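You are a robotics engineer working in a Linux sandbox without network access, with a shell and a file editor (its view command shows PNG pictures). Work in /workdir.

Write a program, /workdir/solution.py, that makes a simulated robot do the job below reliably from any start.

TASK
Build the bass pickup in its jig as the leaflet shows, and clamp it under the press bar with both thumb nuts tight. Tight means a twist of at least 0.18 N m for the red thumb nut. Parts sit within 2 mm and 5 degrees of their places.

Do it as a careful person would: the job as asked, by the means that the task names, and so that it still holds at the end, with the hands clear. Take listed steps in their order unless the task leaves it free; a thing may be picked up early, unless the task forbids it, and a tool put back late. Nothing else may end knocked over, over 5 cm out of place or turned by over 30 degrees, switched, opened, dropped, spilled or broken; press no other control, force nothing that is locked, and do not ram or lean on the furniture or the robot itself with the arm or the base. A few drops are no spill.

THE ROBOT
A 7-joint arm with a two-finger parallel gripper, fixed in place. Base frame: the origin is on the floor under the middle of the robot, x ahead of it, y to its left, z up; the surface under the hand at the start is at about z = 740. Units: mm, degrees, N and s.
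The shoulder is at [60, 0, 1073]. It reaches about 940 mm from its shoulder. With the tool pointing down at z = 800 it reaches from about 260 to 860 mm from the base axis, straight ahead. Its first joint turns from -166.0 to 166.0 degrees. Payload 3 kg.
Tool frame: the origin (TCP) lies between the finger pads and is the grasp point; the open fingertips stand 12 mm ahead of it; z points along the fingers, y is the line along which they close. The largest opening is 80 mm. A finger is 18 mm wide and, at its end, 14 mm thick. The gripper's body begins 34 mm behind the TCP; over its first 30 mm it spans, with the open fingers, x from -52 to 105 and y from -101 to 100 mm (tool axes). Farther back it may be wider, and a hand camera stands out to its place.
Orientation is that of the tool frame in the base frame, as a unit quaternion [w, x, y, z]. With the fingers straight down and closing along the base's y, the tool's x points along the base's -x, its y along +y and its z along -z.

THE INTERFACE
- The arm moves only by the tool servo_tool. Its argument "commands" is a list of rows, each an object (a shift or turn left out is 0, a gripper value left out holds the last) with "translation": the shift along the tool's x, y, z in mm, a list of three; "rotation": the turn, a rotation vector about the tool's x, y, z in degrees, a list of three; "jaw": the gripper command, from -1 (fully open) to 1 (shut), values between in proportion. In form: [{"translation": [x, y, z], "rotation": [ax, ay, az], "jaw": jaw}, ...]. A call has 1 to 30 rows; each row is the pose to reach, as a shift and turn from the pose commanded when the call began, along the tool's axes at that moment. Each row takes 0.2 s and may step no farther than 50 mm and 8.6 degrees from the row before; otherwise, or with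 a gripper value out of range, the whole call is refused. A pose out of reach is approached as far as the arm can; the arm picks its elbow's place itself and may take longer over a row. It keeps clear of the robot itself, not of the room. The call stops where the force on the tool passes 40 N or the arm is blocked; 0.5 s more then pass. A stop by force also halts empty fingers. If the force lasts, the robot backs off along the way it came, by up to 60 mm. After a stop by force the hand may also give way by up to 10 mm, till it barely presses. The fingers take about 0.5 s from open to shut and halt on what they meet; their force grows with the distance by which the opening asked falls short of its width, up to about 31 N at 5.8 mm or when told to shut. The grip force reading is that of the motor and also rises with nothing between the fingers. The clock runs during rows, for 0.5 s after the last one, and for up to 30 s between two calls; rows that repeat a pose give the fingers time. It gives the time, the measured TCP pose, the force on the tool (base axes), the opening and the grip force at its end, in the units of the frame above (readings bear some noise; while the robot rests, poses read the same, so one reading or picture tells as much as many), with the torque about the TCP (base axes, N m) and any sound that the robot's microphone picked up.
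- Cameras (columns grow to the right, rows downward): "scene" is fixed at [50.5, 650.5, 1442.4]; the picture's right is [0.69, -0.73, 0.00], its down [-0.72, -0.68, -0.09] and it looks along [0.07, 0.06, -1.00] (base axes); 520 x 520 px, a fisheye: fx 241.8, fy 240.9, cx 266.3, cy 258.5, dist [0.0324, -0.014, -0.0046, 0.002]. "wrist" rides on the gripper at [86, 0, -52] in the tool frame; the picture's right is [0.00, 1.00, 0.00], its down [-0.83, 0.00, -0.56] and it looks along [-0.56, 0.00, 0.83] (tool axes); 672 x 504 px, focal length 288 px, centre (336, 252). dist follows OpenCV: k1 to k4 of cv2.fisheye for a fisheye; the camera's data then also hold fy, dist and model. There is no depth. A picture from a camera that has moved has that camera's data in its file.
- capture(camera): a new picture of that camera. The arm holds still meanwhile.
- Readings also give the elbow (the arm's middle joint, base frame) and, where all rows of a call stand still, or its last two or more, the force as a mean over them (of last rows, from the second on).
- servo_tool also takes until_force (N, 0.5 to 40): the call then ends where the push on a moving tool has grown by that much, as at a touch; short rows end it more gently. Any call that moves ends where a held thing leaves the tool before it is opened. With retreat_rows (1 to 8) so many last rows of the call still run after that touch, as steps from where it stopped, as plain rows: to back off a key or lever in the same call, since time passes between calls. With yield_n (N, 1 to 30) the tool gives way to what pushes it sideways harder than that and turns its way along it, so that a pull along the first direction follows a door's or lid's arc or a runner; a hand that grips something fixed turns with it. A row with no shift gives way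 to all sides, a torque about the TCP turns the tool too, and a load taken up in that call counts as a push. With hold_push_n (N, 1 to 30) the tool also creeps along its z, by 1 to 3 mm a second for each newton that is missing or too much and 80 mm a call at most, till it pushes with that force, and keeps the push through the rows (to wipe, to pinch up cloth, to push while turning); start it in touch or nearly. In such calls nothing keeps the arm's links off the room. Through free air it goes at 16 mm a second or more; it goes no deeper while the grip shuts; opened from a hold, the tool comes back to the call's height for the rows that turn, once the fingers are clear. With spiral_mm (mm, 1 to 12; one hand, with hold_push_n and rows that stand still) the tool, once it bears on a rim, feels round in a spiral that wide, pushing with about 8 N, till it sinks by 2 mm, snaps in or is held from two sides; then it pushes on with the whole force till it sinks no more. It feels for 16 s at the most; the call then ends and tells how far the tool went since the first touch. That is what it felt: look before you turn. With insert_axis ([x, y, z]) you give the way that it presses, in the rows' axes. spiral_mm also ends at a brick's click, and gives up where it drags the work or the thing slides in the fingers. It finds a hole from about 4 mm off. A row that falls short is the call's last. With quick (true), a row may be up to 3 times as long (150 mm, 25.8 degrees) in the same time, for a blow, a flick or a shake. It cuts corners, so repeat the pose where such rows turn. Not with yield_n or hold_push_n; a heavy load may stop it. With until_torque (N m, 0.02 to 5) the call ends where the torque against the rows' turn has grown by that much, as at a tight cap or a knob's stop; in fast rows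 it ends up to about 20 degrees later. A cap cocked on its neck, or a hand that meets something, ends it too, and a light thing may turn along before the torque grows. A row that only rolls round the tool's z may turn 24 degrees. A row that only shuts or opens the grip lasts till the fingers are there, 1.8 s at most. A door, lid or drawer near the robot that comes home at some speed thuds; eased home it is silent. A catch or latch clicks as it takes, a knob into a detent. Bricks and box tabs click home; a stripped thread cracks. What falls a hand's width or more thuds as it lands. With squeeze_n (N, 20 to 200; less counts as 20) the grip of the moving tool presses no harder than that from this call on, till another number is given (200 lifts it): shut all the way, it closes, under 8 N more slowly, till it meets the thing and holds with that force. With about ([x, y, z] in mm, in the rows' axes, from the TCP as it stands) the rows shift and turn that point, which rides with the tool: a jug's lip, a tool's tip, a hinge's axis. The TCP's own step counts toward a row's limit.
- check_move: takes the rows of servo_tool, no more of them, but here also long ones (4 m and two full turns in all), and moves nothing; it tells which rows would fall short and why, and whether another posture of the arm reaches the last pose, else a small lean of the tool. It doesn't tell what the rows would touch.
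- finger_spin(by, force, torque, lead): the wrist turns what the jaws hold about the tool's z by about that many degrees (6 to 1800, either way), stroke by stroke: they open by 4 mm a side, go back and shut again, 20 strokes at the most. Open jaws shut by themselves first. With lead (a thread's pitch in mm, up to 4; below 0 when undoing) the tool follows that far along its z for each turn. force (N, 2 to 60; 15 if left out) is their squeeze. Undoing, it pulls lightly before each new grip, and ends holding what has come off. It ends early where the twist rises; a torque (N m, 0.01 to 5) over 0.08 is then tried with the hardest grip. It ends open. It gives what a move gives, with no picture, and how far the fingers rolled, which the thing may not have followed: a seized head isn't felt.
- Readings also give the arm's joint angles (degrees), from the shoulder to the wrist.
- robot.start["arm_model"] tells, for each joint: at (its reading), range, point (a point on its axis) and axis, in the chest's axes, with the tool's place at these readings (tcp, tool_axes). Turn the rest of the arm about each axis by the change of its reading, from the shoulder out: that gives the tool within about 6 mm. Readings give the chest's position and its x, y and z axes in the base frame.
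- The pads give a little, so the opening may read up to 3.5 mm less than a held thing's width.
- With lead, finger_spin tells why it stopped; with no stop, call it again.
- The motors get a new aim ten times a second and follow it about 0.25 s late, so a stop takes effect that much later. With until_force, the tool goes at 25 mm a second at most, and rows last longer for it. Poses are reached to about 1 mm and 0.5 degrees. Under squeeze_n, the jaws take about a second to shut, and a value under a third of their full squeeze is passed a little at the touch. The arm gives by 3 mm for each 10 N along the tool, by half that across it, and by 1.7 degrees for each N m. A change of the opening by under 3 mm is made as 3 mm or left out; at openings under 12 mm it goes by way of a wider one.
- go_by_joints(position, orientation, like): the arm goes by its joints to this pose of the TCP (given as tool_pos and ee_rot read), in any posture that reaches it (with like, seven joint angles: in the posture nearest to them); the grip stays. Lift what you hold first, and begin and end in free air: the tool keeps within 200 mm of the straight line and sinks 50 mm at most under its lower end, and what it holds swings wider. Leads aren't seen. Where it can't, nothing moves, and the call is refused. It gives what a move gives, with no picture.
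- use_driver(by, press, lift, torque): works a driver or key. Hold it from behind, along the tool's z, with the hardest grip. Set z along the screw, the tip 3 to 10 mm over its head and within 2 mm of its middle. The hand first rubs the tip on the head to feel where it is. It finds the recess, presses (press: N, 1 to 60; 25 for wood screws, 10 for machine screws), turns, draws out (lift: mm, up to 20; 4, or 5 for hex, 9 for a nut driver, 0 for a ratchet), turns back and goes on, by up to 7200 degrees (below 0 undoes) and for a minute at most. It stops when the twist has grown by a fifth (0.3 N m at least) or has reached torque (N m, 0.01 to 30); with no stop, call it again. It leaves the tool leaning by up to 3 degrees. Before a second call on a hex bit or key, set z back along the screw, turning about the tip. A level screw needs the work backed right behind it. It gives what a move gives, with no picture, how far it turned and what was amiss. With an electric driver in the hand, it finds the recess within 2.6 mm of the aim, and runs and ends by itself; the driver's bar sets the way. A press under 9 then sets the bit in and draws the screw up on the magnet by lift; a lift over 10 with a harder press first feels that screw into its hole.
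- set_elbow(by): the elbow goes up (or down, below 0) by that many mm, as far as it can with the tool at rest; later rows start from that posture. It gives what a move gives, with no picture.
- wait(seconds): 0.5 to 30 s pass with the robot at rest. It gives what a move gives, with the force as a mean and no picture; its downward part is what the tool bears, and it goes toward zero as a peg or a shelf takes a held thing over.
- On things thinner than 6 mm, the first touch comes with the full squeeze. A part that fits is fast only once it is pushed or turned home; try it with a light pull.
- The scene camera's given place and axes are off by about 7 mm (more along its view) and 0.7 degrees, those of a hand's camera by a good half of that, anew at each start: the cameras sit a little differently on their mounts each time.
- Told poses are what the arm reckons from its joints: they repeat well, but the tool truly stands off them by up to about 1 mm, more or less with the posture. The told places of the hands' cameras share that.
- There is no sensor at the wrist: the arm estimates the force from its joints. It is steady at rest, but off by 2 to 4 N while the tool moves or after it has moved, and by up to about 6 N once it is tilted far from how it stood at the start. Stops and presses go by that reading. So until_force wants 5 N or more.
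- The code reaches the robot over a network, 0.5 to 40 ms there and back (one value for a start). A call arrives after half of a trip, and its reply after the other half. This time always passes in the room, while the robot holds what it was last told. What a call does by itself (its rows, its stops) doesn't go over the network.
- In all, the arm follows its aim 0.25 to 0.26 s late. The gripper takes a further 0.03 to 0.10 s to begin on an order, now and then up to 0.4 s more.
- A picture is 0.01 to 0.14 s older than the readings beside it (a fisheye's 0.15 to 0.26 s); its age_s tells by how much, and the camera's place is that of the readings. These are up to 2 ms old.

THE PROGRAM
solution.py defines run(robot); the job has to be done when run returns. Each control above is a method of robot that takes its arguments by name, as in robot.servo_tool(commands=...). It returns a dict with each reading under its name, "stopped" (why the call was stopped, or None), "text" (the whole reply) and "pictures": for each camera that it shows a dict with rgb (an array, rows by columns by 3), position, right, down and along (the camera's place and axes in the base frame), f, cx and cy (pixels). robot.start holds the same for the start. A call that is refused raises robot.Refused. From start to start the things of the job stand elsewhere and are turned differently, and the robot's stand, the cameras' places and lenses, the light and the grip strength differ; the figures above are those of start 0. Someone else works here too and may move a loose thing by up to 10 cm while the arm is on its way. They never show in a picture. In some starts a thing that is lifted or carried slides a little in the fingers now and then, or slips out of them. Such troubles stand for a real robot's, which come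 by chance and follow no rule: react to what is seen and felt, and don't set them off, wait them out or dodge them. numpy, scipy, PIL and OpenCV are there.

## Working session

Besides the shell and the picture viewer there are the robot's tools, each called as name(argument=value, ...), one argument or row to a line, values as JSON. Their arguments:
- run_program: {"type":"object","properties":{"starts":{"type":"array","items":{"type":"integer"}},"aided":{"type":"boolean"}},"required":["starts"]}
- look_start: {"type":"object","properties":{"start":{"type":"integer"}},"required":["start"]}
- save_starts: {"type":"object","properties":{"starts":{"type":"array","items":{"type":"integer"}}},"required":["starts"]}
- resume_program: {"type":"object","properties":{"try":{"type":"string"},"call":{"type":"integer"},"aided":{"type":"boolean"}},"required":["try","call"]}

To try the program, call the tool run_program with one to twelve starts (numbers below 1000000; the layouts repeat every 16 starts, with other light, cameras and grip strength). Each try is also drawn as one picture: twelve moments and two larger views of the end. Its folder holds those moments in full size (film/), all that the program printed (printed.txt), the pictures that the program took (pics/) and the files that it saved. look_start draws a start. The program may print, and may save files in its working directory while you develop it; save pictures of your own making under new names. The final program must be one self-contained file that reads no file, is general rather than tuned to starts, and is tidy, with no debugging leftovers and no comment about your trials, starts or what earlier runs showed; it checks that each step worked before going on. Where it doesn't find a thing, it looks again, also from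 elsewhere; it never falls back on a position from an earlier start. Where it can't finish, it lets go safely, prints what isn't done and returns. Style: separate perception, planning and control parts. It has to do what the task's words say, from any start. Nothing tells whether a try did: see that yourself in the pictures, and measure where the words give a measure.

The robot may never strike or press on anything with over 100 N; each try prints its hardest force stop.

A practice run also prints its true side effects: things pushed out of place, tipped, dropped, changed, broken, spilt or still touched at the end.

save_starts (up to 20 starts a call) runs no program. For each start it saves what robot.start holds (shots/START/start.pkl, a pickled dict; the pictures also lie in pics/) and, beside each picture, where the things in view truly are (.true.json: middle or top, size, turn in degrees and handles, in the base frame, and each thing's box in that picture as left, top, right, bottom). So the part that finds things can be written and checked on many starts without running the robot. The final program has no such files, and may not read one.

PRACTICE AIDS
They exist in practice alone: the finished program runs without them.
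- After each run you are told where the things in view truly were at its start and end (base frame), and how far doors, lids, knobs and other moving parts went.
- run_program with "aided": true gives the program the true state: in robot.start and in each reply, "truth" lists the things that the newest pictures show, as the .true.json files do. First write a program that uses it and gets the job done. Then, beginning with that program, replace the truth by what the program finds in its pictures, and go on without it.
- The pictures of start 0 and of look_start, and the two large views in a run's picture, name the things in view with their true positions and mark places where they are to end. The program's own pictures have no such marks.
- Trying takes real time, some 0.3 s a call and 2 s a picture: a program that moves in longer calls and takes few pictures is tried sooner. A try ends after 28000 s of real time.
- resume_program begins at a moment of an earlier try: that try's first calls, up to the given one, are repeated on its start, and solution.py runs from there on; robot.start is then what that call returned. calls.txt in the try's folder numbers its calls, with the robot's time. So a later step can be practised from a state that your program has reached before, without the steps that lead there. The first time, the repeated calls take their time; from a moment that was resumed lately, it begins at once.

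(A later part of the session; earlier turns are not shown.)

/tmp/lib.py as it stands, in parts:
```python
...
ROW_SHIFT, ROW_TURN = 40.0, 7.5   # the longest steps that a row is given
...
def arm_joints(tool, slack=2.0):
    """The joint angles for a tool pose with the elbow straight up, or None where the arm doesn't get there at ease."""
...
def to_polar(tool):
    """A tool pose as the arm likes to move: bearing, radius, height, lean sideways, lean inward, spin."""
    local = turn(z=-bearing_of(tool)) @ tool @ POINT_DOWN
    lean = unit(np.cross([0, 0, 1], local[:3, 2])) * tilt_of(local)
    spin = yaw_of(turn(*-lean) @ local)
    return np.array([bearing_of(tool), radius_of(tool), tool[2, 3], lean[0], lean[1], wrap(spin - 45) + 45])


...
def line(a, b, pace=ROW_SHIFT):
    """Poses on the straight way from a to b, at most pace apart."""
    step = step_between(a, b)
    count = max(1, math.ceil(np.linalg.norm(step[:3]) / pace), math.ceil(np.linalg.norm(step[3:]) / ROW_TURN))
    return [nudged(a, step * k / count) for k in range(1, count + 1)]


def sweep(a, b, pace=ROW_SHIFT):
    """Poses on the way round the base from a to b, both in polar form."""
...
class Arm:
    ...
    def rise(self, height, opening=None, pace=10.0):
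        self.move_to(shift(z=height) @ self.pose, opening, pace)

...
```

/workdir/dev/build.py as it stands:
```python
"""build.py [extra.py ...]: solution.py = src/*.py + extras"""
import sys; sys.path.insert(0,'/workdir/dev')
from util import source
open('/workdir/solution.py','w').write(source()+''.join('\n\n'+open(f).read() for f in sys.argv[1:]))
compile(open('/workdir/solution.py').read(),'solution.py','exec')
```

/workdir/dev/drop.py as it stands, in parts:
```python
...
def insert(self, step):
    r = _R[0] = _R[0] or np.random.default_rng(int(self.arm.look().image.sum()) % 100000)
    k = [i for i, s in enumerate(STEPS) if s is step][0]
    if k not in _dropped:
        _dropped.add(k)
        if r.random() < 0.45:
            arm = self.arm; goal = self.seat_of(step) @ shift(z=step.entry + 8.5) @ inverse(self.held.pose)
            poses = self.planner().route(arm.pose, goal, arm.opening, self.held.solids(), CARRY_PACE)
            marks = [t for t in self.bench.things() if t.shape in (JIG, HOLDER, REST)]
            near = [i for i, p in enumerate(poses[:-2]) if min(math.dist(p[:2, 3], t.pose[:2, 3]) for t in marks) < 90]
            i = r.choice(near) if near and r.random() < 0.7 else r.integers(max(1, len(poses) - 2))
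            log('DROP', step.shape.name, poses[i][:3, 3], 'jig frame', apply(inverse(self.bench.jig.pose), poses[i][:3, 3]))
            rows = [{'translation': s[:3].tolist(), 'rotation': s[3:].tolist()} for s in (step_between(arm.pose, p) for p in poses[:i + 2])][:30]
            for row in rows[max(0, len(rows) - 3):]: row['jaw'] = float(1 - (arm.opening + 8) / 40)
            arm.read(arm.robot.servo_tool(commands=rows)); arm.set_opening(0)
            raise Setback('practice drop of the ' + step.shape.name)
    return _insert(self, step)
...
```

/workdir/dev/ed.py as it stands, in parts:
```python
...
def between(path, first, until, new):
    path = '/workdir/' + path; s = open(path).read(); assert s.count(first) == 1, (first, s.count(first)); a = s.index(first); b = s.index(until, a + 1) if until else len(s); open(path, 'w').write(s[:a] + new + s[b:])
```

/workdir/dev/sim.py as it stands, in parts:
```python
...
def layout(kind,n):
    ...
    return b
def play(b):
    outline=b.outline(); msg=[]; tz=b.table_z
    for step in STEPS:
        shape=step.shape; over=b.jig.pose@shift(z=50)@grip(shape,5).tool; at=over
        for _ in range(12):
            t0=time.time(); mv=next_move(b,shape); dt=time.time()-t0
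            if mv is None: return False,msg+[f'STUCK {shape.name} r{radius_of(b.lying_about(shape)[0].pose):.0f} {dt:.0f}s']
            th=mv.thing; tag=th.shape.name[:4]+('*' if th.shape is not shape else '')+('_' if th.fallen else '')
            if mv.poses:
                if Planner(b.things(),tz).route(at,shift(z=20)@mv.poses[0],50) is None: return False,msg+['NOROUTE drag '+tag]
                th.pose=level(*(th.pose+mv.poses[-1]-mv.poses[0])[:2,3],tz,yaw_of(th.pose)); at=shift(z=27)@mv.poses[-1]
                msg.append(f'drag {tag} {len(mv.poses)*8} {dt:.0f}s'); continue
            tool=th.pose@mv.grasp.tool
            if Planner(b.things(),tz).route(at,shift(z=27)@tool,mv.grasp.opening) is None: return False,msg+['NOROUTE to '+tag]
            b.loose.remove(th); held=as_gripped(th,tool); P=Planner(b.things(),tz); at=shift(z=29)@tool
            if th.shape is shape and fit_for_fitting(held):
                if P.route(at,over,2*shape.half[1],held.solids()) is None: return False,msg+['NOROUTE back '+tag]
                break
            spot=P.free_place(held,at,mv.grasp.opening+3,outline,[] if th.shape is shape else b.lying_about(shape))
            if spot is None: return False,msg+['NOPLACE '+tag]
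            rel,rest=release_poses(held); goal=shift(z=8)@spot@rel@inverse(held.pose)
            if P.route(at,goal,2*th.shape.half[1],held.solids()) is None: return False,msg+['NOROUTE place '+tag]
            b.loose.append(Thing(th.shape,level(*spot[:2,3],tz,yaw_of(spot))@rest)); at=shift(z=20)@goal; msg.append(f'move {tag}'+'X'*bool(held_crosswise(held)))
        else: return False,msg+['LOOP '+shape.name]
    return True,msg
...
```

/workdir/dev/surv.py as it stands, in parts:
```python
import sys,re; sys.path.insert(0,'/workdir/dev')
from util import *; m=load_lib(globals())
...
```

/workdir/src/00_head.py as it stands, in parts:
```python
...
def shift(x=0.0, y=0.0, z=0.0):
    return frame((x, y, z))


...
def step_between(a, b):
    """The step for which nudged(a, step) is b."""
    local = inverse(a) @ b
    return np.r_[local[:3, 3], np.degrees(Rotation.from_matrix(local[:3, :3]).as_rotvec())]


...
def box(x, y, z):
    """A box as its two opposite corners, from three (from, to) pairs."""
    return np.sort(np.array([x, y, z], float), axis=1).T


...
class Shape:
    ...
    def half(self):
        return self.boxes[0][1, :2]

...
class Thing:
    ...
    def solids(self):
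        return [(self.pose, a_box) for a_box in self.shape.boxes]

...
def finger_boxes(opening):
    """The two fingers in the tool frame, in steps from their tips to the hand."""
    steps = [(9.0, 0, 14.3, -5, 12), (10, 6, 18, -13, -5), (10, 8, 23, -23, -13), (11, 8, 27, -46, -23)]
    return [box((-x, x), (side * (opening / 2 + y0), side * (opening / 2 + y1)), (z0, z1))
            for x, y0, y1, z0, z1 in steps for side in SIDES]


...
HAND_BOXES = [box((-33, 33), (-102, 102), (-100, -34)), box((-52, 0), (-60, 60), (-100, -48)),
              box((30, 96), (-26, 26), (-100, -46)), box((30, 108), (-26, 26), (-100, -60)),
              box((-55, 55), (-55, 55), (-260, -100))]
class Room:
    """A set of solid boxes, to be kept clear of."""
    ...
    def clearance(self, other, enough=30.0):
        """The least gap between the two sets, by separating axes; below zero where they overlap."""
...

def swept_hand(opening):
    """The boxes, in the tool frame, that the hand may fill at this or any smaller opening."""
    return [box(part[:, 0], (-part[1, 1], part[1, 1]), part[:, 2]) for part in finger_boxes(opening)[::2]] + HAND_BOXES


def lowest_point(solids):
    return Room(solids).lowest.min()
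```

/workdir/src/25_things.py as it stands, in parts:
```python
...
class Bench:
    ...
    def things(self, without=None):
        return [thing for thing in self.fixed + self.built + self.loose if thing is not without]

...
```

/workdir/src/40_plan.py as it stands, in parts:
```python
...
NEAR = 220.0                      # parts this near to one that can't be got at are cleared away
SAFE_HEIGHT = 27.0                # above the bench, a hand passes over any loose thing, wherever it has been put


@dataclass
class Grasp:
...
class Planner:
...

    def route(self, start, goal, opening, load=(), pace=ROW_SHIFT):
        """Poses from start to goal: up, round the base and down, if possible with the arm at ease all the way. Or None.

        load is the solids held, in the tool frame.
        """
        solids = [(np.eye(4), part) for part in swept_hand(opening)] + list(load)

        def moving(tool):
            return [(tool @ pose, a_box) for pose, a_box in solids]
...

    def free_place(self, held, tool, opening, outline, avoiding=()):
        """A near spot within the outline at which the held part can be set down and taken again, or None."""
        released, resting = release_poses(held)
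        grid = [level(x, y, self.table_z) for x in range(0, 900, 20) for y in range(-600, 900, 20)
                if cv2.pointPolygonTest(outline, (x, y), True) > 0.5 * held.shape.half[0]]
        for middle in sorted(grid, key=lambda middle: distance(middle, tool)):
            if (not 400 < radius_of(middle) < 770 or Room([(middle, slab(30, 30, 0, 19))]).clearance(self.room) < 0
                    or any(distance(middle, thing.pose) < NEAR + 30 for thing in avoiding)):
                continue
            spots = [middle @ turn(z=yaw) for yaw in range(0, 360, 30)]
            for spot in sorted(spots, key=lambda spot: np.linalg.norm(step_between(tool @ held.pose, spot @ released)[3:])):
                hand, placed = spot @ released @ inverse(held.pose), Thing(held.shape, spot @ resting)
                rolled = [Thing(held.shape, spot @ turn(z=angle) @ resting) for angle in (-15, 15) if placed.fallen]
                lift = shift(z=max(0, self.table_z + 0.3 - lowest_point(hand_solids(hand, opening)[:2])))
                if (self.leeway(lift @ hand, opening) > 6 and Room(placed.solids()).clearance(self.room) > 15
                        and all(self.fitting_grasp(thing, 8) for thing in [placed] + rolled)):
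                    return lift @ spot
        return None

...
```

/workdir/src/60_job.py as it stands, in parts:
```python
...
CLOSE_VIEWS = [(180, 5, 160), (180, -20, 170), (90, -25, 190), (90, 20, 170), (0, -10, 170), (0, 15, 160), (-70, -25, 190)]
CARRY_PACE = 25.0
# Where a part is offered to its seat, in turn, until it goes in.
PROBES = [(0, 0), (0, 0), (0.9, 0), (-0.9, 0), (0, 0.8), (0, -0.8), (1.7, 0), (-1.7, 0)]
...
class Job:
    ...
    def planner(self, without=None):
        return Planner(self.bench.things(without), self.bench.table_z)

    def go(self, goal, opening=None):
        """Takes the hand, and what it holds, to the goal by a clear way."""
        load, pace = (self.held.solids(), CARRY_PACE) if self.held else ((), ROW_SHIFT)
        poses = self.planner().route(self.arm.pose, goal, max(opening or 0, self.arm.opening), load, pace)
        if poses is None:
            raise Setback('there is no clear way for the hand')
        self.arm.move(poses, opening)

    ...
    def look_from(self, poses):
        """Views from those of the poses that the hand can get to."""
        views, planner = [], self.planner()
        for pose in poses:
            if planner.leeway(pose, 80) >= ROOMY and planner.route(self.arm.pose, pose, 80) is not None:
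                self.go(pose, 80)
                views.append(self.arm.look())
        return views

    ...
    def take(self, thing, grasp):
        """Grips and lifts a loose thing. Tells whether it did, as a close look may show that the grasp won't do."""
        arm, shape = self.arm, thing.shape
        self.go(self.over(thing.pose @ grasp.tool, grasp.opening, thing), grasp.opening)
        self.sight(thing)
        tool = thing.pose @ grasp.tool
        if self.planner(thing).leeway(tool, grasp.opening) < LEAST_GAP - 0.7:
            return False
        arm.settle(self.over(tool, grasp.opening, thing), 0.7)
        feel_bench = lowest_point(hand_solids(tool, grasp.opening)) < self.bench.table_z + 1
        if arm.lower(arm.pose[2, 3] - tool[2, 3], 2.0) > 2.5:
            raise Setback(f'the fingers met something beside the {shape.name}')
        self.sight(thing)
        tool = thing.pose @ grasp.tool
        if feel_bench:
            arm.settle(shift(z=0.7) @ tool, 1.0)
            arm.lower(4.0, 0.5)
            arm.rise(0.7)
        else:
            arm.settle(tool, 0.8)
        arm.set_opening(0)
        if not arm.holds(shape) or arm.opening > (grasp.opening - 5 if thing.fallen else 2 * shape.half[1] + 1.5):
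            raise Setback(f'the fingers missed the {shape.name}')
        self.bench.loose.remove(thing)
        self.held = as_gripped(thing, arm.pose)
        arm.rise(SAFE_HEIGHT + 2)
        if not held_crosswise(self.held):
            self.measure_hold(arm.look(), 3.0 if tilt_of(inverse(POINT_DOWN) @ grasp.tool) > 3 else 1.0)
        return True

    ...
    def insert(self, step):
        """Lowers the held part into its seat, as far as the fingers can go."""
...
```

```bash
cd /workdir; export OMP_NUM_THREADS=1; python3 - <<'E'
import sys; sys.path.insert(0,'/workdir/dev'); from ed import *
between('src/40_plan.py', '    def route(self', '    def free_place', '''    def height_of(self, tool, solids):
        """How high over the bench the solids, which are given in the tool frame, are at this pose."""
        return lowest_point(riding_with(tool, solids)) - self.table_z

    def passes(self, poses, solids, least):
        """Whether at all the poses the solids are higher than any loose thing, and keep this gap to all things."""
        return all(self.height_of(tool, solids) > SAFE_HEIGHT - 4
                   and Room(riding_with(tool, solids)).clearance(self.room) > least for tool in poses)

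    def route(self, start, goal, solids, pace=ROW_SHIFT):
        """Poses from start to goal: up, round the base and down, if possible with the arm at ease all the way. Or None."""
        def raised(tool):
            polar = to_polar(tool)
            polar[2] += max(0, height - self.height_of(tool, solids))
            return [polar, np.r_[polar[0] + aside * (polar[1] > radius), min(polar[1], radius), polar[2:]]]

        found = None
        gaps, radii, heights = ((5, 0), (1.2, -8), (1.2, 8)), (math.inf, 760, 700, 600, 500), (CARRY_HEIGHT, 45, 75, 130)
        for (least, aside), radius, height, upright in itertools.product(gaps, radii, heights, ((), (2,), (3,), (2, 3))):
            stops = [to_polar(start), *raised(start), *raised(goal)[::-1], to_polar(goal)]
            for k in upright:
                stops[k] = stops[k] * [1, 1, 1, 0, 0, 1]
            legs = [sweep(a, b, 12) for a, b in itertools.pairwise(stops)]
            at_ease = [arm_joints(tool, 0.5) is not None for tool in itertools.chain([start], *legs)]
            easy = at_ease == sorted(at_ease)
            if (easy or found is None) and at_ease[-1] and self.passes(itertools.chain(*legs[1:-1]), solids, least):
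                found = [tool for a, b in itertools.pairwise(stops) for tool in sweep(a, b, pace)]
                if easy:
                    break
        return found

    def low_route(self, start, goal, solids):
        """A route that keeps low until something is in the way, so that a part that slips has not far to fall."""
        way, low = self.route(start, goal, solids, CARRY_PACE), [start]
        for tool in way or ():
            tool = shift(z=CARRY_HEIGHT - self.height_of(tool, solids)) @ tool
            if arm_joints(tool, 0.5) is None or not self.passes(line(low[-1], tool, 12), solids, 7):
                break
            if np.abs(step_between(low[-1], tool)).max() > 1.5:
                low += line(low[-1], tool)
        rest = len(low) > 2 and self.route(low[-2], goal, solids, CARRY_PACE)
        return low[1:-1] + rest if rest else way

''')
sub('src/40_plan.py', '''SAFE_HEIGHT = 27.0                # above the bench, a hand passes over any loose thing, wherever it has been put
''', '''SAFE_HEIGHT = 27.0                # above the bench, a hand passes over any loose thing, wherever it has been put
CARRY_HEIGHT = SAFE_HEIGHT + 2
CARRY_PACE = 25.0                 # the longest step of a row with a part in the fingers
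''')
between('src/00_head.py', 'def swept_hand', 'def lowest_point', '''def swept_hand(opening):
    """The solids, in the tool frame, that the hand may fill at this or any smaller opening."""
    fingers = [box(part[:, 0], (-part[1, 1], part[1, 1]), part[:, 2]) for part in finger_boxes(opening)[::2]]
    return [(shift(), part) for part in fingers + HAND_BOXES]


def riding_with(tool, solids):
    return [(tool @ pose, a_box) for pose, a_box in solids]


''')
sub('src/60_job.py', 'CARRY_PACE = 25.0\n', '')
sub('src/60_job.py', '''        load, pace = (self.held.solids(), CARRY_PACE) if self.held else ((), ROW_SHIFT)
        poses = self.planner().route(self.arm.pose, goal, max(opening or 0, self.arm.opening), load, pace)
''', '''        start, hand = self.arm.pose, swept_hand(max(opening or 0, self.arm.opening))
        if self.held:
            poses = self.planner().low_route(start, goal, hand + self.held.solids())
        else:
            poses = self.planner().route(start, goal, hand)
''')
sub('src/60_job.py', 'planner.route(self.arm.pose, pose, 80) is not None', 'planner.route(self.arm.pose, pose, swept_hand(80)) is not None')
sub('src/60_job.py', 'arm.rise(SAFE_HEIGHT + 2)', 'arm.rise(CARRY_HEIGHT)')
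sub('dev/sim.py', 'route(at,shift(z=20)@mv.poses[0],50)', 'route(at,shift(z=20)@mv.poses[0],swept_hand(50))')
sub('dev/sim.py', 'route(at,shift(z=27)@tool,mv.grasp.opening)', 'route(at,shift(z=27)@tool,swept_hand(mv.grasp.opening))')
sub('dev/sim.py', "if P.route(at,over,2*shape.half[1],held.solids()) is None: return False,msg+['NOROUTE back '+tag]", "way=P.low_route(at,over,swept_hand(2*shape.half[1])+held.solids()); WAYS.append((shape.name,at,way))\n                if way is None: return False,msg+['NOROUTE back '+tag]")
sub('dev/sim.py', 'P.route(at,goal,2*th.shape.half[1],held.solids())', 'P.low_route(at,goal,swept_hand(2*th.shape.half[1])+held.solids())')
sub('dev/sim.py', 'def play(b):', 'WAYS=[]\ndef play(b):')
sub('dev/drop.py', 'self.planner().route(arm.pose, goal, arm.opening, self.held.solids(), CARRY_PACE)', 'self.planner().low_route(arm.pose, goal, swept_hand(arm.opening) + self.held.solids())')
E
cat > /tmp/w.py <<'E'
import sys; sys.path.insert(0,'dev')
import sim; from sim import *
b=layout('real',1); t=time.time(); print(play(b),time.time()-t)
for n,at,way in WAYS:
    st=[step_between(a,c) for a,c in itertools.pairwise([at]+way)]
    print(n[:5],[round(p[2,3]-at[2,3]) for p in way],round(max(np.linalg.norm(s[:3]) for s in st)),round(max(np.linalg.norm(s[3:]) for s in st),1))
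E
python3 /tmp/w.py
```

```text
(True, ['move pres']) 3.182569980621338
basep [0, 0, 0, 0, 23, 46, 46, 46, 46, 46, 46, 46, 46, 42] 23 4.9
coil [0, 0, 0, 17, 34] 20 0.9
coil [0, 0, 0, 0, 0, 0, 0, 17, 33] 24 2.8
magne [0, 23, 46, 46, 46, 46, 46, 46, 31] 23 2.5
magne [0, 0, 0, 0, 0, 0, 0, 0, 0, 16, 31] 25 1.5
magne [0, 0, 0, 0, 0, 0, 0, 0, 6, 13, 19, 25, 31] 23 2.3
magne [0, 0, 0, 0, 0, 0, 0, 23, 46, 46, 46, 46, 46, 46, 46, 31] 23 2.3
magne [0, 0, 0, 0, 0, 0, 0, 0, 0, 0, 23, 46, 46, 46, 46, 46, 46, 31] 25 2.0
magne [0, 0, 0, 0, 0, 0, 0, 0, 0, 0, 0, 23, 46, 46, 46, 46, 46, 46, 32] 24 1.9
magne [0, 0, 0, 0, 0, 0, 0, 0, 0, 0, 0, 0, 0, 0, 0, 0, 0, 23, 46, 46, 46, 46, 46, 46, 31] 24 2.0
magne [0, 0, 0, 0, 0, 0, 0, 0, 0, 0, 0, 0, 0, 0, 5, 10, 16, 21, 26, 31] 25 2.2
cover [0, 0, 0, 0, 0, 0, 0, 23, 46, 46, 46, 46, 46, 46, 46, 46, 46, 36] 24 2.8
press [0, 0, 23, 46, 46, 46, 46, 46, 46, 46, 46, 46, 46, 46, 46, 46, 46, 46, 39] 25 3.8
thumb [0, 0, 0, 0, 19, 38] 21 0.0
thumb [0, 0, 0, 0, 0, 0, 23, 46, 46, 46, 46, 46, 46, 46, 38] 24 1.2
```

```bash
cd /workdir; export OMP_NUM_THREADS=1; (python3 dev/sim.py real 0 16 > /tmp/real.txt 2>&1 &) ; timeout 560 python3 dev/sim.py fallen 0 16 | cut -c1-12,200- | tr '\n' ' '; sleep 20; cut -c1-12 /tmp/real.txt | tr '\n' ' '; python3 dev/build.py dev/dbg.py
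```

```text
0 0 ok  7s m 1 1 ok  3s  2 2 ok  5s m 3 3 ok  6s m 4 4 ok  3s m 5 5 ok  6s m 6 6 ok  5s m 7 7 ok  10s  8 8 ok  7s m 9 9 ok  4s m 10 10 ok  6s 11 11 ok  4s 12 12 ok  13 13 13 ok  10 14 14 ok  6s 15 15 ok  7s 0 0 ok  5s d 1 1 ok  3s m 2 2 ok  4s m 3 3 ok  3s m 4 4 ok  5s d 5 5 ok  4s m 6 6 ok  4s m 7 7 ok  5s m 8 8 ok  3s m 9 9 ok  5s m 10 10 ok  4s 11 11 ok  4s 12 12 ok  3s 13 13 ok  3s 14 14 ok  5s 15 15 ok  3s 
```

run_program(
  starts=[112,113,114,115,116,117,118,119,120,121,122,123],
)

```text
start 112: the program ran to its end; ended at 870 s after 405 calls; force stops 0; side effects: none; picture: runs/024_start112/film.png
truly, at the start (base frame, mm): brass baseplate middle [623.0, 626.0, 746.0], turned 129.0 degrees; wound coil middle [548.0, 232.0, 747.0], turned 30.0 degrees; wound coil middle [669.0, 477.0, 747.0], turned -31.0 degrees; rod magnet middle [777.0, 56.0, 749.0], turned 62.0 degrees; rod magnet middle [468.0, 49.0, 749.0], turned 139.0 degrees; rod magnet middle [545.0, 158.0, 749.0], turned -25.0 degrees; rod magnet middle [894.0, 78.0, 749.0], turned 47.0 degrees; rod magnet middle [479.0, 166.0, 749.0], turned 120.0 degrees; rod magnet middle [464.0, 19.0, 749.0], turned 17.0 degrees; rod magnet middle [607.0, -25.0, 749.0], turned -66.0 degrees; rod magnet middle [706.0, 381.0, 749.0], turned 14.0 degrees; pickup cover shell middle [534.0, 375.0, 748.0], turned -92.0 degrees; press bar middle [700.0, 100.0, 746.0], turned -93.0 degrees; red thumb nut middle [654.0, -45.0, 747.0], turned -86.0 degrees; red thumb nut middle [462.0, -58.0, 747.0], turned -138.0 degrees; magnet holder middle [610.0, 75.0, 748.0], turned -90.0 degrees
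truly, at the end (base frame, mm): brass baseplate middle [645.0, 300.0, 762.0], turned 90.0 degrees; pickup cover shell middle [646.0, 300.0, 767.0], turned -90.0 degrees; press bar middle [645.0, 301.0, 784.0], turned -90.0 degrees; red thumb nut middle [645.0, 368.0, 798.0], turned -87.0 degrees; red thumb nut middle [645.0, 232.0, 798.0], turned -143.0 degrees; pickup leaflet middle [878.0, 351.0, 873.0], turned -90.0 degrees; plate rest middle [585.0, 500.0, 745.0], turned -90.0 degrees; magnet holder middle [610.0, 75.0, 748.0], turned -90.0 degrees
A thumb nut is tight at about 0.45 N m.
A thumb nut is tight at about 0.32 N m.
The pickup is built and clamped.
real time 972 s, 405 calls, 110 pictures

start 113: the program ran to its end; ended at 853 s after 406 calls; force stops 0; side effects: none; picture: runs/024_start113/film.png
truly, at the start (base frame, mm): brass baseplate middle [714.0, 432.0, 746.0], turned 144.0 degrees; wound coil middle [458.0, 174.0, 747.0], turned -67.0 degrees; wound coil middle [720.0, 230.0, 747.0], turned 94.0 degrees; rod magnet middle [435.0, 77.0, 749.0], turned -83.0 degrees; rod magnet middle [580.0, 315.0, 749.0], turned -26.0 degrees; rod magnet middle [697.0, -87.0, 749.0], turned 35.0 degrees; rod magnet middle [743.0, -68.0, 749.0], turned 117.0 degrees; pickup cover shell middle [572.0, 530.0, 748.0], turned -131.0 degrees; press bar middle [852.0, -151.0, 746.0], turned -160.0 degrees; red thumb nut middle [494.0, -9.0, 747.0], turned -170.0 degrees; red thumb nut middle [554.0, 188.0, 747.0], turned -84.0 degrees; plate rest middle [585.0, 400.0, 745.0], turned -90.0 degrees
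truly, at the end (base frame, mm): brass baseplate middle [645.0, 200.0, 762.0], turned 90.0 degrees; pickup cover shell middle [646.0, 200.0, 767.0], turned -90.0 degrees; press bar middle [645.0, 200.0, 784.0], turned -90.0 degrees; red thumb nut middle [645.0, 132.0, 798.0], turned -174.0 degrees; red thumb nut middle [645.0, 268.0, 798.0], turned -34.0 degrees; plate rest middle [585.0, 400.0, 745.0], turned -90.0 degrees; pickup leaflet middle [928.0, 252.0, 873.0], turned -89.0 degrees; magnet holder middle [610.0, -25.0, 748.0], turned -90.0 degrees
A thumb nut is tight at about 0.41 N m.
A thumb nut is tight at about 0.51 N m.
The pickup is built and clamped.
real time 989 s, 406 calls, 108 pictures

start 114: the program ran to its end; ended at 870 s after 444 calls; force stops 0; side effects: none; picture: runs/024_start114/film.png
truly, at the start (base frame, mm): brass baseplate middle [583.0, 414.0, 753.0], turned 154.0 degrees; wound coil middle [734.0, 192.0, 747.0], turned -63.0 degrees; wound coil middle [531.0, 161.0, 747.0], turned 131.0 degrees; rod magnet middle [441.0, -26.0, 749.0], turned -19.0 degrees; rod magnet middle [682.0, 64.0, 749.0], turned -28.0 degrees; rod magnet middle [530.0, 259.0, 749.0], turned -159.0 degrees; rod magnet middle [748.0, 72.0, 749.0], turned 46.0 degrees; rod magnet middle [578.0, 280.0, 749.0], turned 143.0 degrees; rod magnet middle [383.0, 17.0, 749.0], turned -82.0 degrees; rod magnet middle [601.0, 85.0, 749.0], turned 20.0 degrees; rod magnet middle [493.0, -69.0, 749.0], turned 33.0 degrees; pickup cover shell middle [710.0, 498.0, 748.0], turned 109.0 degrees; press bar middle [891.0, -81.0, 746.0], turned -163.0 degrees; red thumb nut middle [619.0, -221.0, 747.0], turned -34.0 degrees; red thumb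 nut middle [704.0, -103.0, 747.0], turned 26.0 degrees; plate rest middle [626.0, 415.0, 745.0], turned -103.0 degrees
truly, at the end (base frame, mm): brass baseplate middle [645.0, 200.0, 762.0], turned 90.0 degrees; pickup cover shell middle [645.0, 200.0, 767.0], turned 90.0 degrees; press bar middle [646.0, 200.0, 784.0], turned -90.0 degrees; red thumb nut middle [645.0, 132.0, 798.0], turned -7.0 degrees; red thumb nut middle [645.0, 268.0, 798.0], turned 44.0 degrees; pickup leaflet middle [898.0, 257.0, 873.0], turned -95.0 degrees; plate rest middle [627.0, 414.0, 745.0], turned -103.0 degrees; magnet holder middle [610.0, -25.0, 748.0], turned -90.0 degrees
A thumb nut is tight at about 0.38 N m.
A thumb nut is tight at about 0.34 N m.
The pickup is built and clamped.
real time 1037 s, 444 calls, 116 pictures

start 115: the program ran to its end; ended at 1031 s after 589 calls; force stops 0; side effects: none; picture: runs/024_start115/film.png
truly, at the start (base frame, mm): brass baseplate middle [457.0, 257.0, 746.0], turned -97.0 degrees; wound coil middle [712.0, 493.0, 747.0], turned -90.0 degrees; wound coil middle [444.0, 512.0, 747.0], turned -110.0 degrees; rod magnet middle [905.0, 88.0, 749.0], turned -153.0 degrees; rod magnet middle [751.0, 394.0, 749.0], turned 77.0 degrees; rod magnet middle [724.0, 292.0, 749.0], turned 79.0 degrees; rod magnet middle [492.0, 175.0, 749.0], turned -50.0 degrees; rod magnet middle [599.0, 189.0, 749.0], turned -31.0 degrees; rod magnet middle [788.0, 42.0, 749.0], turned -4.0 degrees; rod magnet middle [773.0, 281.0, 749.0], turned 111.0 degrees; rod magnet middle [592.0, 417.0, 749.0], turned 165.0 degrees; pickup cover shell middle [567.0, 636.0, 748.0], turned 155.0 degrees; press bar middle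 [718.0, 65.0, 746.0], turned -104.0 degrees; red thumb nut middle [648.0, -89.0, 747.0], turned 119.0 degrees; red thumb nut middle [475.0, 77.0, 747.0], turned 46.0 degrees; magnet holder middle [610.0, 75.0, 748.0], turned -90.0 degrees
truly, at the end (base frame, mm): brass baseplate middle [645.0, 300.0, 762.0], turned -90.0 degrees; pickup cover shell middle [646.0, 301.0, 767.0], turned 90.0 degrees; press bar middle [645.0, 300.0, 784.0], turned -90.0 degrees; red thumb nut middle [645.0, 232.0, 798.0], turned 133.0 degrees; red thumb nut middle [645.0, 368.0, 798.0], turned 41.0 degrees; pickup leaflet middle [910.0, 372.0, 873.0], turned -88.0 degrees; plate rest middle [585.0, 500.0, 745.0], turned -90.0 degrees; magnet holder middle [610.0, 75.0, 748.0], turned -90.0 degrees
A thumb nut is tight at about 0.39 N m.
A thumb nut is tight at about 0.45 N m.
The pickup is built and clamped.
real time 1190 s, 589 calls, 112 pictures

start 116: the program ran to its end; ended at 1467 s after 978 calls; force stops 0; side effects: none; picture: runs/024_start116/film.png
truly, at the start (base frame, mm): brass baseplate middle [498.0, 496.0, 746.0], turned -141.0 degrees; wound coil middle [753.0, 505.0, 747.0], turned -37.0 degrees; wound coil middle [548.0, 358.0, 747.0], turned 39.0 degrees; rod magnet middle [616.0, 273.0, 749.0], turned -154.0 degrees; rod magnet middle [785.0, 293.0, 749.0], turned 82.0 degrees; rod magnet middle [608.0, -11.0, 749.0], turned -98.0 degrees; rod magnet middle [614.0, 220.0, 749.0], turned -113.0 degrees; rod magnet middle [729.0, 218.0, 749.0], turned 114.0 degrees; rod magnet middle [542.0, 261.0, 749.0], turned -29.0 degrees; rod magnet middle [574.0, 162.0, 749.0], turned -127.0 degrees; pickup cover shell middle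 [546.0, 683.0, 748.0], turned 172.0 degrees; press bar middle [780.0, 149.0, 746.0], turned -87.0 degrees; red thumb nut middle [510.0, 71.0, 747.0], turned -108.0 degrees; red thumb nut middle [845.0, -19.0, 747.0], turned -58.0 degrees; magnet holder middle [660.0, 125.0, 748.0], turned -90.0 degrees
truly, at the end (base frame, mm): brass baseplate middle [695.0, 350.0, 762.0], turned -90.0 degrees; pickup cover shell middle [694.0, 350.0, 767.0], turned 89.0 degrees; press bar middle [695.0, 350.0, 784.0], turned -90.0 degrees; red thumb nut middle [695.0, 418.0, 798.0], turned -124.0 degrees; red thumb nut middle [695.0, 282.0, 798.0], turned -76.0 degrees; pickup leaflet middle [942.0, 399.0, 873.0], turned -85.0 degrees; plate rest middle [635.0, 550.0, 745.0], turned -90.0 degrees; magnet holder middle [660.0, 125.0, 748.0], turned -90.0 degrees
A thumb nut is tight at about 0.21 N m.
A thumb nut is tight at about 0.24 N m.
The pickup is built and clamped.
real time 1699 s, 978 calls, 117 pictures

start 117: the program ran to its end; ended at 887 s after 451 calls; force stops 0; side effects: none; picture: runs/024_start117/film.png
truly, at the start (base frame, mm): brass baseplate middle [437.0, 684.0, 746.0], turned -18.0 degrees; wound coil middle [437.0, 379.0, 747.0], turned -41.0 degrees; wound coil middle [333.0, 480.0, 747.0], turned -16.0 degrees; rod magnet middle [540.0, 572.0, 749.0], turned -74.0 degrees; rod magnet middle [686.0, 488.0, 749.0], turned -16.0 degrees; rod magnet middle [717.0, 522.0, 749.0], turned 19.0 degrees; rod magnet middle [521.0, 426.0, 749.0], turned -37.0 degrees; rod magnet middle [589.0, 580.0, 749.0], turned -3.0 degrees; rod magnet middle [819.0, 78.0, 749.0], turned -24.0 degrees; rod magnet middle [736.0, 406.0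, 749.0], turned 18.0 degrees; rod magnet middle [731.0, 132.0, 749.0], turned -127.0 degrees; pickup cover shell middle [233.0, 692.0, 748.0], turned -162.0 degrees; press bar middle [493.0, 210.0, 746.0], turned 145.0 degrees; red thumb nut middle [867.0, 216.0, 747.0], turned -125.0 degrees; red thumb nut middle [788.0, 316.0, 747.0], turned -32.0 degrees
truly, at the end (base frame, mm): brass baseplate middle [598.0, 456.0, 762.0], turned -45.0 degrees; pickup cover shell middle [598.0, 456.0, 767.0], turned 135.0 degrees; press bar middle [597.0, 457.0, 784.0], turned 135.0 degrees; red thumb nut middle [646.0, 408.0, 798.0], turned -92.0 degrees; red thumb nut middle [549.0, 504.0, 798.0], turned 10.0 degrees; pickup leaflet middle [765.0, 668.0, 873.0], turned -48.0 degrees; plate rest middle [414.0, 555.0, 745.0], turned -45.0 degrees; magnet holder middle [732.0, 272.0, 748.0], turned -45.0 degrees
A thumb nut is tight at about 0.54 N m.
A thumb nut is tight at about 0.39 N m.
The pickup is built and clamped.
real time 1033 s, 451 calls, 115 pictures

start 118: the program ran to its end; ended at 1147 s after 579 calls; force stops 0; side effects: none; picture: runs/024_start118/film.png
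truly, at the start (base frame, mm): brass baseplate middle [509.0, 302.0, 746.0], turned -169.0 degrees; wound coil middle [553.0, 393.0, 747.0], turned 143.0 degrees; wound coil middle [798.0, 405.0, 747.0], turned 68.0 degrees; rod magnet middle [660.0, -9.0, 749.0], turned 86.0 degrees; rod magnet middle [730.0, -86.0, 749.0], turned 82.0 degrees; rod magnet middle [787.0, 200.0, 749.0], turned -29.0 degrees; rod magnet middle [797.0, 106.0, 749.0], turned -124.0 degrees; rod magnet middle [614.0, 288.0, 749.0], turned -129.0 degrees; rod magnet middle [793.0, 274.0, 749.0], turned 168.0 degrees; rod magnet middle [794.0, 331.0, 749.0], turned 164.0 degrees; rod magnet middle [598.0, 85.0, 749.0], turned 124.0 degrees; pickup cover shell middle [594.0, 672.0, 748.0], turned -73.0 degrees; press bar middle [530.0, 115.0, 746.0], turned -62.0 degrees; red thumb nut middle [753.0, -34.0, 747.0], turned -11.0 degrees; red thumb nut middle [788.0, 50.0, 747.0], turned 69.0 degrees; magnet holder middle [660.0, 125.0, 748.0], turned -90.0 degrees
truly, at the end (base frame, mm): brass baseplate middle [695.0, 350.0, 762.0], turned 90.0 degrees; pickup cover shell middle [695.0, 350.0, 767.0], turned -90.0 degrees; press bar middle [696.0, 350.0, 784.0], turned -90.0 degrees; red thumb nut middle [695.0, 282.0, 798.0], turned -9.0 degrees; red thumb nut middle [695.0, 418.0, 798.0], turned 54.0 degrees; pickup leaflet middle [956.0, 303.0, 873.0], turned -96.0 degrees; plate rest middle [635.0, 550.0, 745.0], turned -90.0 degrees; magnet holder middle [660.0, 125.0, 748.0], turned -90.0 degrees
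Trying again: a move fell short (stopped in row 12: the held thing left the tool; the commanded pose is now the measured one).
Trying again: a move fell short (stopped in row 6: the held thing left the tool; the commanded pose is now the measured one).
Trying again: a move fell short (stopped in row 5: the held thing left the tool; the commanded pose is now the measured one).
A thumb nut is tight at about 0.29 N m.
A thumb nut is tight at about 0.41 N m.
The pickup is built and clamped.
real time 1229 s, 579 calls, 155 pictures

start 119: the program ran to its end; ended at 887 s after 440 calls; force stops 0; side effects: none; picture: runs/024_start119/film.png
truly, at the start (base frame, mm): brass baseplate middle [71.0, 747.0, 746.0], turned 139.0 degrees; wound coil middle [547.0, 649.0, 747.0], turned 94.0 degrees; wound coil middle [351.0, 507.0, 747.0], turned 88.0 degrees; rod magnet middle [340.0, 680.0, 749.0], turned -163.0 degrees; rod magnet middle [629.0, 592.0, 749.0], turned -20.0 degrees; rod magnet middle [492.0, 389.0, 749.0], turned 176.0 degrees; rod magnet middle [651.0, 328.0, 749.0], turned -164.0 degrees; rod magnet middle [619.0, 632.0, 749.0], turned 24.0 degrees; rod magnet middle [429.0, 429.0, 749.0], turned -168.0 degrees; rod magnet middle [467.0, 404.0, 749.0], turned 64.0 degrees; rod magnet middle [650.0, 271.0, 749.0], turned 158.0 degrees; pickup cover shell middle [199.0, 657.0, 748.0], turned 122.0 degrees; press bar middle [718.0, 490.0, 746.0], turned -50.0 degrees; red thumb nut middle [541.0, 296.0, 747.0], turned -13.0 degrees; red thumb nut middle [748.0, 333.0, 747.0], turned 89.0 degrees; plate rest middle [272.0, 696.0, 745.0], turned -45.0 degrees
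truly, at the end (base frame, mm): brass baseplate middle [456.0, 597.0, 762.0], turned 135.0 degrees; pickup cover shell middle [456.0, 597.0, 767.0], turned 135.0 degrees; press bar middle [456.0, 597.0, 784.0], turned -45.0 degrees; red thumb nut middle [408.0, 646.0, 798.0], turned -5.0 degrees; red thumb nut middle [504.0, 549.0, 798.0], turned 105.0 degrees; pickup leaflet middle [642.0, 796.0, 873.0], turned -47.0 degrees; plate rest middle [272.0, 696.0, 745.0], turned -45.0 degrees; magnet holder middle [590.0, 414.0, 748.0], turned -45.0 degrees
A thumb nut is tight at about 0.47 N m.
A thumb nut is tight at about 0.50 N m.
The pickup is built and clamped.
real time 978 s, 440 calls, 118 pictures

start 120: the program ran to its end; ended at 952 s after 462 calls; force stops 0; side effects: none; picture: runs/024_start120/film.png
truly, at the start (base frame, mm): brass baseplate middle [492.0, 286.0, 746.0], turned 14.0 degrees; wound coil middle [744.0, 399.0, 747.0], turned 98.0 degrees; wound coil middle [512.0, 464.0, 747.0], turned 152.0 degrees; rod magnet middle [526.0, 135.0, 749.0], turned 28.0 degrees; rod magnet middle [723.0, 251.0, 749.0], turned 98.0 degrees; rod magnet middle [517.0, -49.0, 749.0], turned 178.0 degrees; rod magnet middle [678.0, -34.0, 749.0], turned 158.0 degrees; rod magnet middle [603.0, -16.0, 749.0], turned -65.0 degrees; rod magnet middle [511.0, 19.0, 749.0], turned 110.0 degrees; rod magnet middle [725.0, 189.0, 749.0], turned 41.0 degrees; pickup cover shell middle [466.0, 564.0, 748.0], turned 31.0 degrees; press bar middle [790.0, -79.0, 746.0], turned 87.0 degrees; red thumb nut middle [584.0, 235.0, 747.0], turned 124.0 degrees; red thumb nut middle [475.0, 113.0, 747.0], turned -9.0 degrees; magnet holder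 middle [610.0, 125.0, 748.0], turned -90.0 degrees
truly, at the end (base frame, mm): brass baseplate middle [645.0, 350.0, 762.0], turned 90.0 degrees; pickup cover shell middle [645.0, 351.0, 767.0], turned -90.0 degrees; press bar middle [645.0, 350.0, 784.0], turned 90.0 degrees; red thumb nut middle [645.0, 418.0, 798.0], turned 128.0 degrees; red thumb nut middle [645.0, 282.0, 798.0], turned -36.0 degrees; pickup leaflet middle [898.0, 418.0, 873.0], turned -85.0 degrees; plate rest middle [585.0, 550.0, 745.0], turned -90.0 degrees; magnet holder middle [610.0, 125.0, 748.0], turned -90.0 degrees
Trying again: a move fell short (stopped in row 4: the held thing left the tool; the commanded pose is now the measured one).
A thumb nut is tight at about 0.26 N m.
A thumb nut is tight at about 0.32 N m.
The pickup is built and clamped.
real time 1109 s, 462 calls, 114 pictures

start 121: the program ran to its end; ended at 1057 s after 561 calls; force stops 0; side effects: none; picture: runs/024_start121/film.png
truly, at the start (base frame, mm): brass baseplate middle [599.0, 457.0, 753.0], turned -125.0 degrees; wound coil middle [751.0, 540.0, 747.0], turned 88.0 degrees; wound coil middle [452.0, 469.0, 747.0], turned -24.0 degrees; rod magnet middle [579.0, -40.0, 749.0], turned -50.0 degrees; rod magnet middle [469.0, 61.0, 749.0], turned 159.0 degrees; rod magnet middle [718.0, 209.0, 749.0], turned 142.0 degrees; rod magnet middle [514.0, 10.0, 749.0], turned 155.0 degrees; rod magnet middle [510.0, 168.0, 749.0], turned -160.0 degrees; rod magnet middle [743.0, 359.0, 749.0], turned 81.0 degrees; rod magnet middle [735.0, 63.0, 749.0], turned 131.0 degrees; rod magnet middle [550.0, 292.0, 749.0], turned -175.0 degrees; press bar middle [789.0, -5.0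, 746.0], turned 167.0 degrees; red thumb nut middle [518.0, 236.0, 747.0], turned -84.0 degrees; red thumb nut middle [709.0, -91.0, 747.0], turned -141.0 degrees
truly, at the end (base frame, mm): brass baseplate middle [645.0, 300.0, 762.0], turned -90.0 degrees; pickup cover shell middle [645.0, 301.0, 767.0], turned -90.0 degrees; press bar middle [645.0, 300.0, 784.0], turned -90.0 degrees; red thumb nut middle [645.0, 368.0, 798.0], turned -163.0 degrees; red thumb nut middle [645.0, 232.0, 798.0], turned -125.0 degrees; pickup leaflet middle [902.0, 362.0, 873.0], turned -95.0 degrees; magnet holder middle [610.0, 75.0, 748.0], turned -90.0 degrees; plate rest middle [584.0, 517.0, 745.0], turned -88.0 degrees
A thumb nut is tight at about 0.35 N m.
A thumb nut is tight at about 0.26 N m.
The pickup is built and clamped.
real time 1229 s, 561 calls, 113 pictures

start 122: the program ran to its end; ended at 176 s after 126 calls; force stops 0; side effects: none; picture: runs/024_start122/film.png
truly, at the start (base frame, mm): brass baseplate middle [714.0, 426.0, 746.0], turned -30.0 degrees; wound coil middle [697.0, 304.0, 747.0], turned -173.0 degrees; wound coil middle [732.0, 234.0, 747.0], turned -38.0 degrees; rod magnet middle [741.0, -103.0, 749.0], turned 27.0 degrees; rod magnet middle [633.0, -243.0, 749.0], turned 23.0 degrees; rod magnet middle [559.0, 138.0, 749.0], turned -42.0 degrees; rod magnet middle [674.0, -44.0, 749.0], turned 55.0 degrees; rod magnet middle [830.0, -164.0, 749.0], turned 77.0 degrees; rod magnet middle [472.0, 178.0, 749.0], turned -48.0 degrees; rod magnet middle [544.0, 24.0, 749.0], turned 139.0 degrees; rod magnet middle [406.0, -103.0, 749.0], turned 67.0 degrees; pickup cover shell middle [569.0, 434.0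, 748.0], turned -143.0 degrees; press bar middle [810.0, -241.0, 746.0], turned -9.0 degrees; red thumb nut middle [446.0, -282.0, 747.0], turned 177.0 degrees; red thumb nut middle [750.0, 10.0, 747.0], turned -13.0 degrees; magnet holder middle [610.0, -125.0, 748.0], turned -90.0 degrees
truly, at the end (base frame, mm): brass baseplate middle [714.0, 426.0, 746.0], turned -30.0 degrees; wound coil middle [697.0, 304.0, 747.0], turned -173.0 degrees; wound coil middle [732.0, 234.0, 747.0], turned -38.0 degrees; rod magnet middle [741.0, -103.0, 749.0], turned 27.0 degrees; rod magnet middle [633.0, -243.0, 749.0], turned 23.0 degrees; rod magnet middle [674.0, -44.0, 749.0], turned 55.0 degrees; rod magnet middle [830.0, -164.0, 749.0], turned 77.0 degrees; rod magnet middle [472.0, 178.0, 749.0], turned -48.0 degrees; rod magnet middle [406.0, -103.0, 749.0], turned 67.0 degrees; pickup cover shell middle [569.0, 434.0, 748.0], turned -143.0 degrees; press bar middle [810.0, -241.0, 746.0], turned -9.0 degrees; red thumb nut middle [446.0, -282.0, 747.0], turned 177.0 degrees; red thumb nut middle [750.0, 10.0, 747.0], turned -13.0 degrees
Stopped: the jig and its leaflet are not clearly seen. Not done: fit a baseplate (1), fit a coil (2), fit a magnet (8), fit a cover (1), fit a press bar (1), fit a thumb nut (2), tighten a thumb nut (2).
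real time 166 s, 126 calls, 52 pictures

start 123: the program ran to its end; ended at 680 s after 428 calls; force stops 0; side effects: none; picture: runs/024_start123/film.png
truly, at the start (base frame, mm): brass baseplate middle [763.0, 479.0, 746.0], turned -60.0 degrees; wound coil middle [733.0, 246.0, 747.0], turned -36.0 degrees; wound coil middle [615.0, 504.0, 747.0], turned 87.0 degrees; rod magnet middle [814.0, -208.0, 749.0], turned 163.0 degrees; rod magnet middle [680.0, -185.0, 749.0], turned -65.0 degrees; rod magnet middle [541.0, -16.0, 749.0], turned 38.0 degrees; rod magnet middle [615.0, -125.0, 749.0], turned 64.0 degrees; rod magnet middle [747.0, 0.0, 749.0], turned -67.0 degrees; rod magnet middle [697.0, 109.0, 749.0], turned 111.0 degrees; rod magnet middle [466.0, -102.0, 749.0], turned 98.0 degrees; rod magnet middle [733.0, 124.0, 749.0], turned 37.0 degrees; pickup cover shell middle [525.0, 229.0, 748.0], turned 124.0 degrees; press bar middle [701.0, 5.0, 746.0], turned -92.0 degrees; red thumb nut middle [442.0, 175.0, 747.0], turned 8.0 degrees; red thumb nut middle [426.0, -24.0, 747.0], turned 143.0 degrees
truly, at the end (base frame, mm): brass baseplate middle [645.0, 200.0, 762.0], turned -90.0 degrees; wound coil middle [634.0, 200.0, 766.0], turned -90.0 degrees; wound coil middle [657.0, 199.0, 766.0], turned 90.0 degrees; rod magnet middle [657.0, 190.0, 768.0], turned -34.0 degrees; rod magnet middle [634.0, 209.0, 768.0], turned 97.0 degrees; rod magnet middle [635.0, 228.0, 768.0], turned 80.0 degrees; rod magnet middle [635.0, 190.0, 768.0], turned 8.0 degrees; rod magnet middle [657.0, 209.0, 768.0], turned 64.0 degrees; rod magnet middle [657.0, 171.0, 768.0], turned 127.0 degrees; rod magnet middle [634.0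, 171.0, 768.0], turned 81.0 degrees; pickup cover shell middle [720.0, 340.0, 748.0], turned 180.0 degrees; press bar middle [701.0, 5.0, 746.0], turned -92.0 degrees; red thumb nut middle [442.0, 175.0, 747.0], turned 8.0 degrees; red thumb nut middle [426.0, -24.0, 747.0], turned 143.0 degrees; plate rest middle [585.0, 400.0, 745.0], turned -90.0 degrees
Trying again: the magnet is no longer where it was.
Trying again: a move fell short (out of reach).
Trying again: a move fell short (out of reach).
Trying again: a move fell short (out of reach).
Trying again: a move fell short (out of reach).
Trying again: a move fell short (out of reach).
Trying again: a move fell short (out of reach).
Stopped: a move fell short (out of reach). Not done: fit a magnet (1), fit a cover (1), fit a press bar (1), fit a thumb nut (2), tighten a thumb nut (2).
real time 804 s, 428 calls, 148 pictures
```

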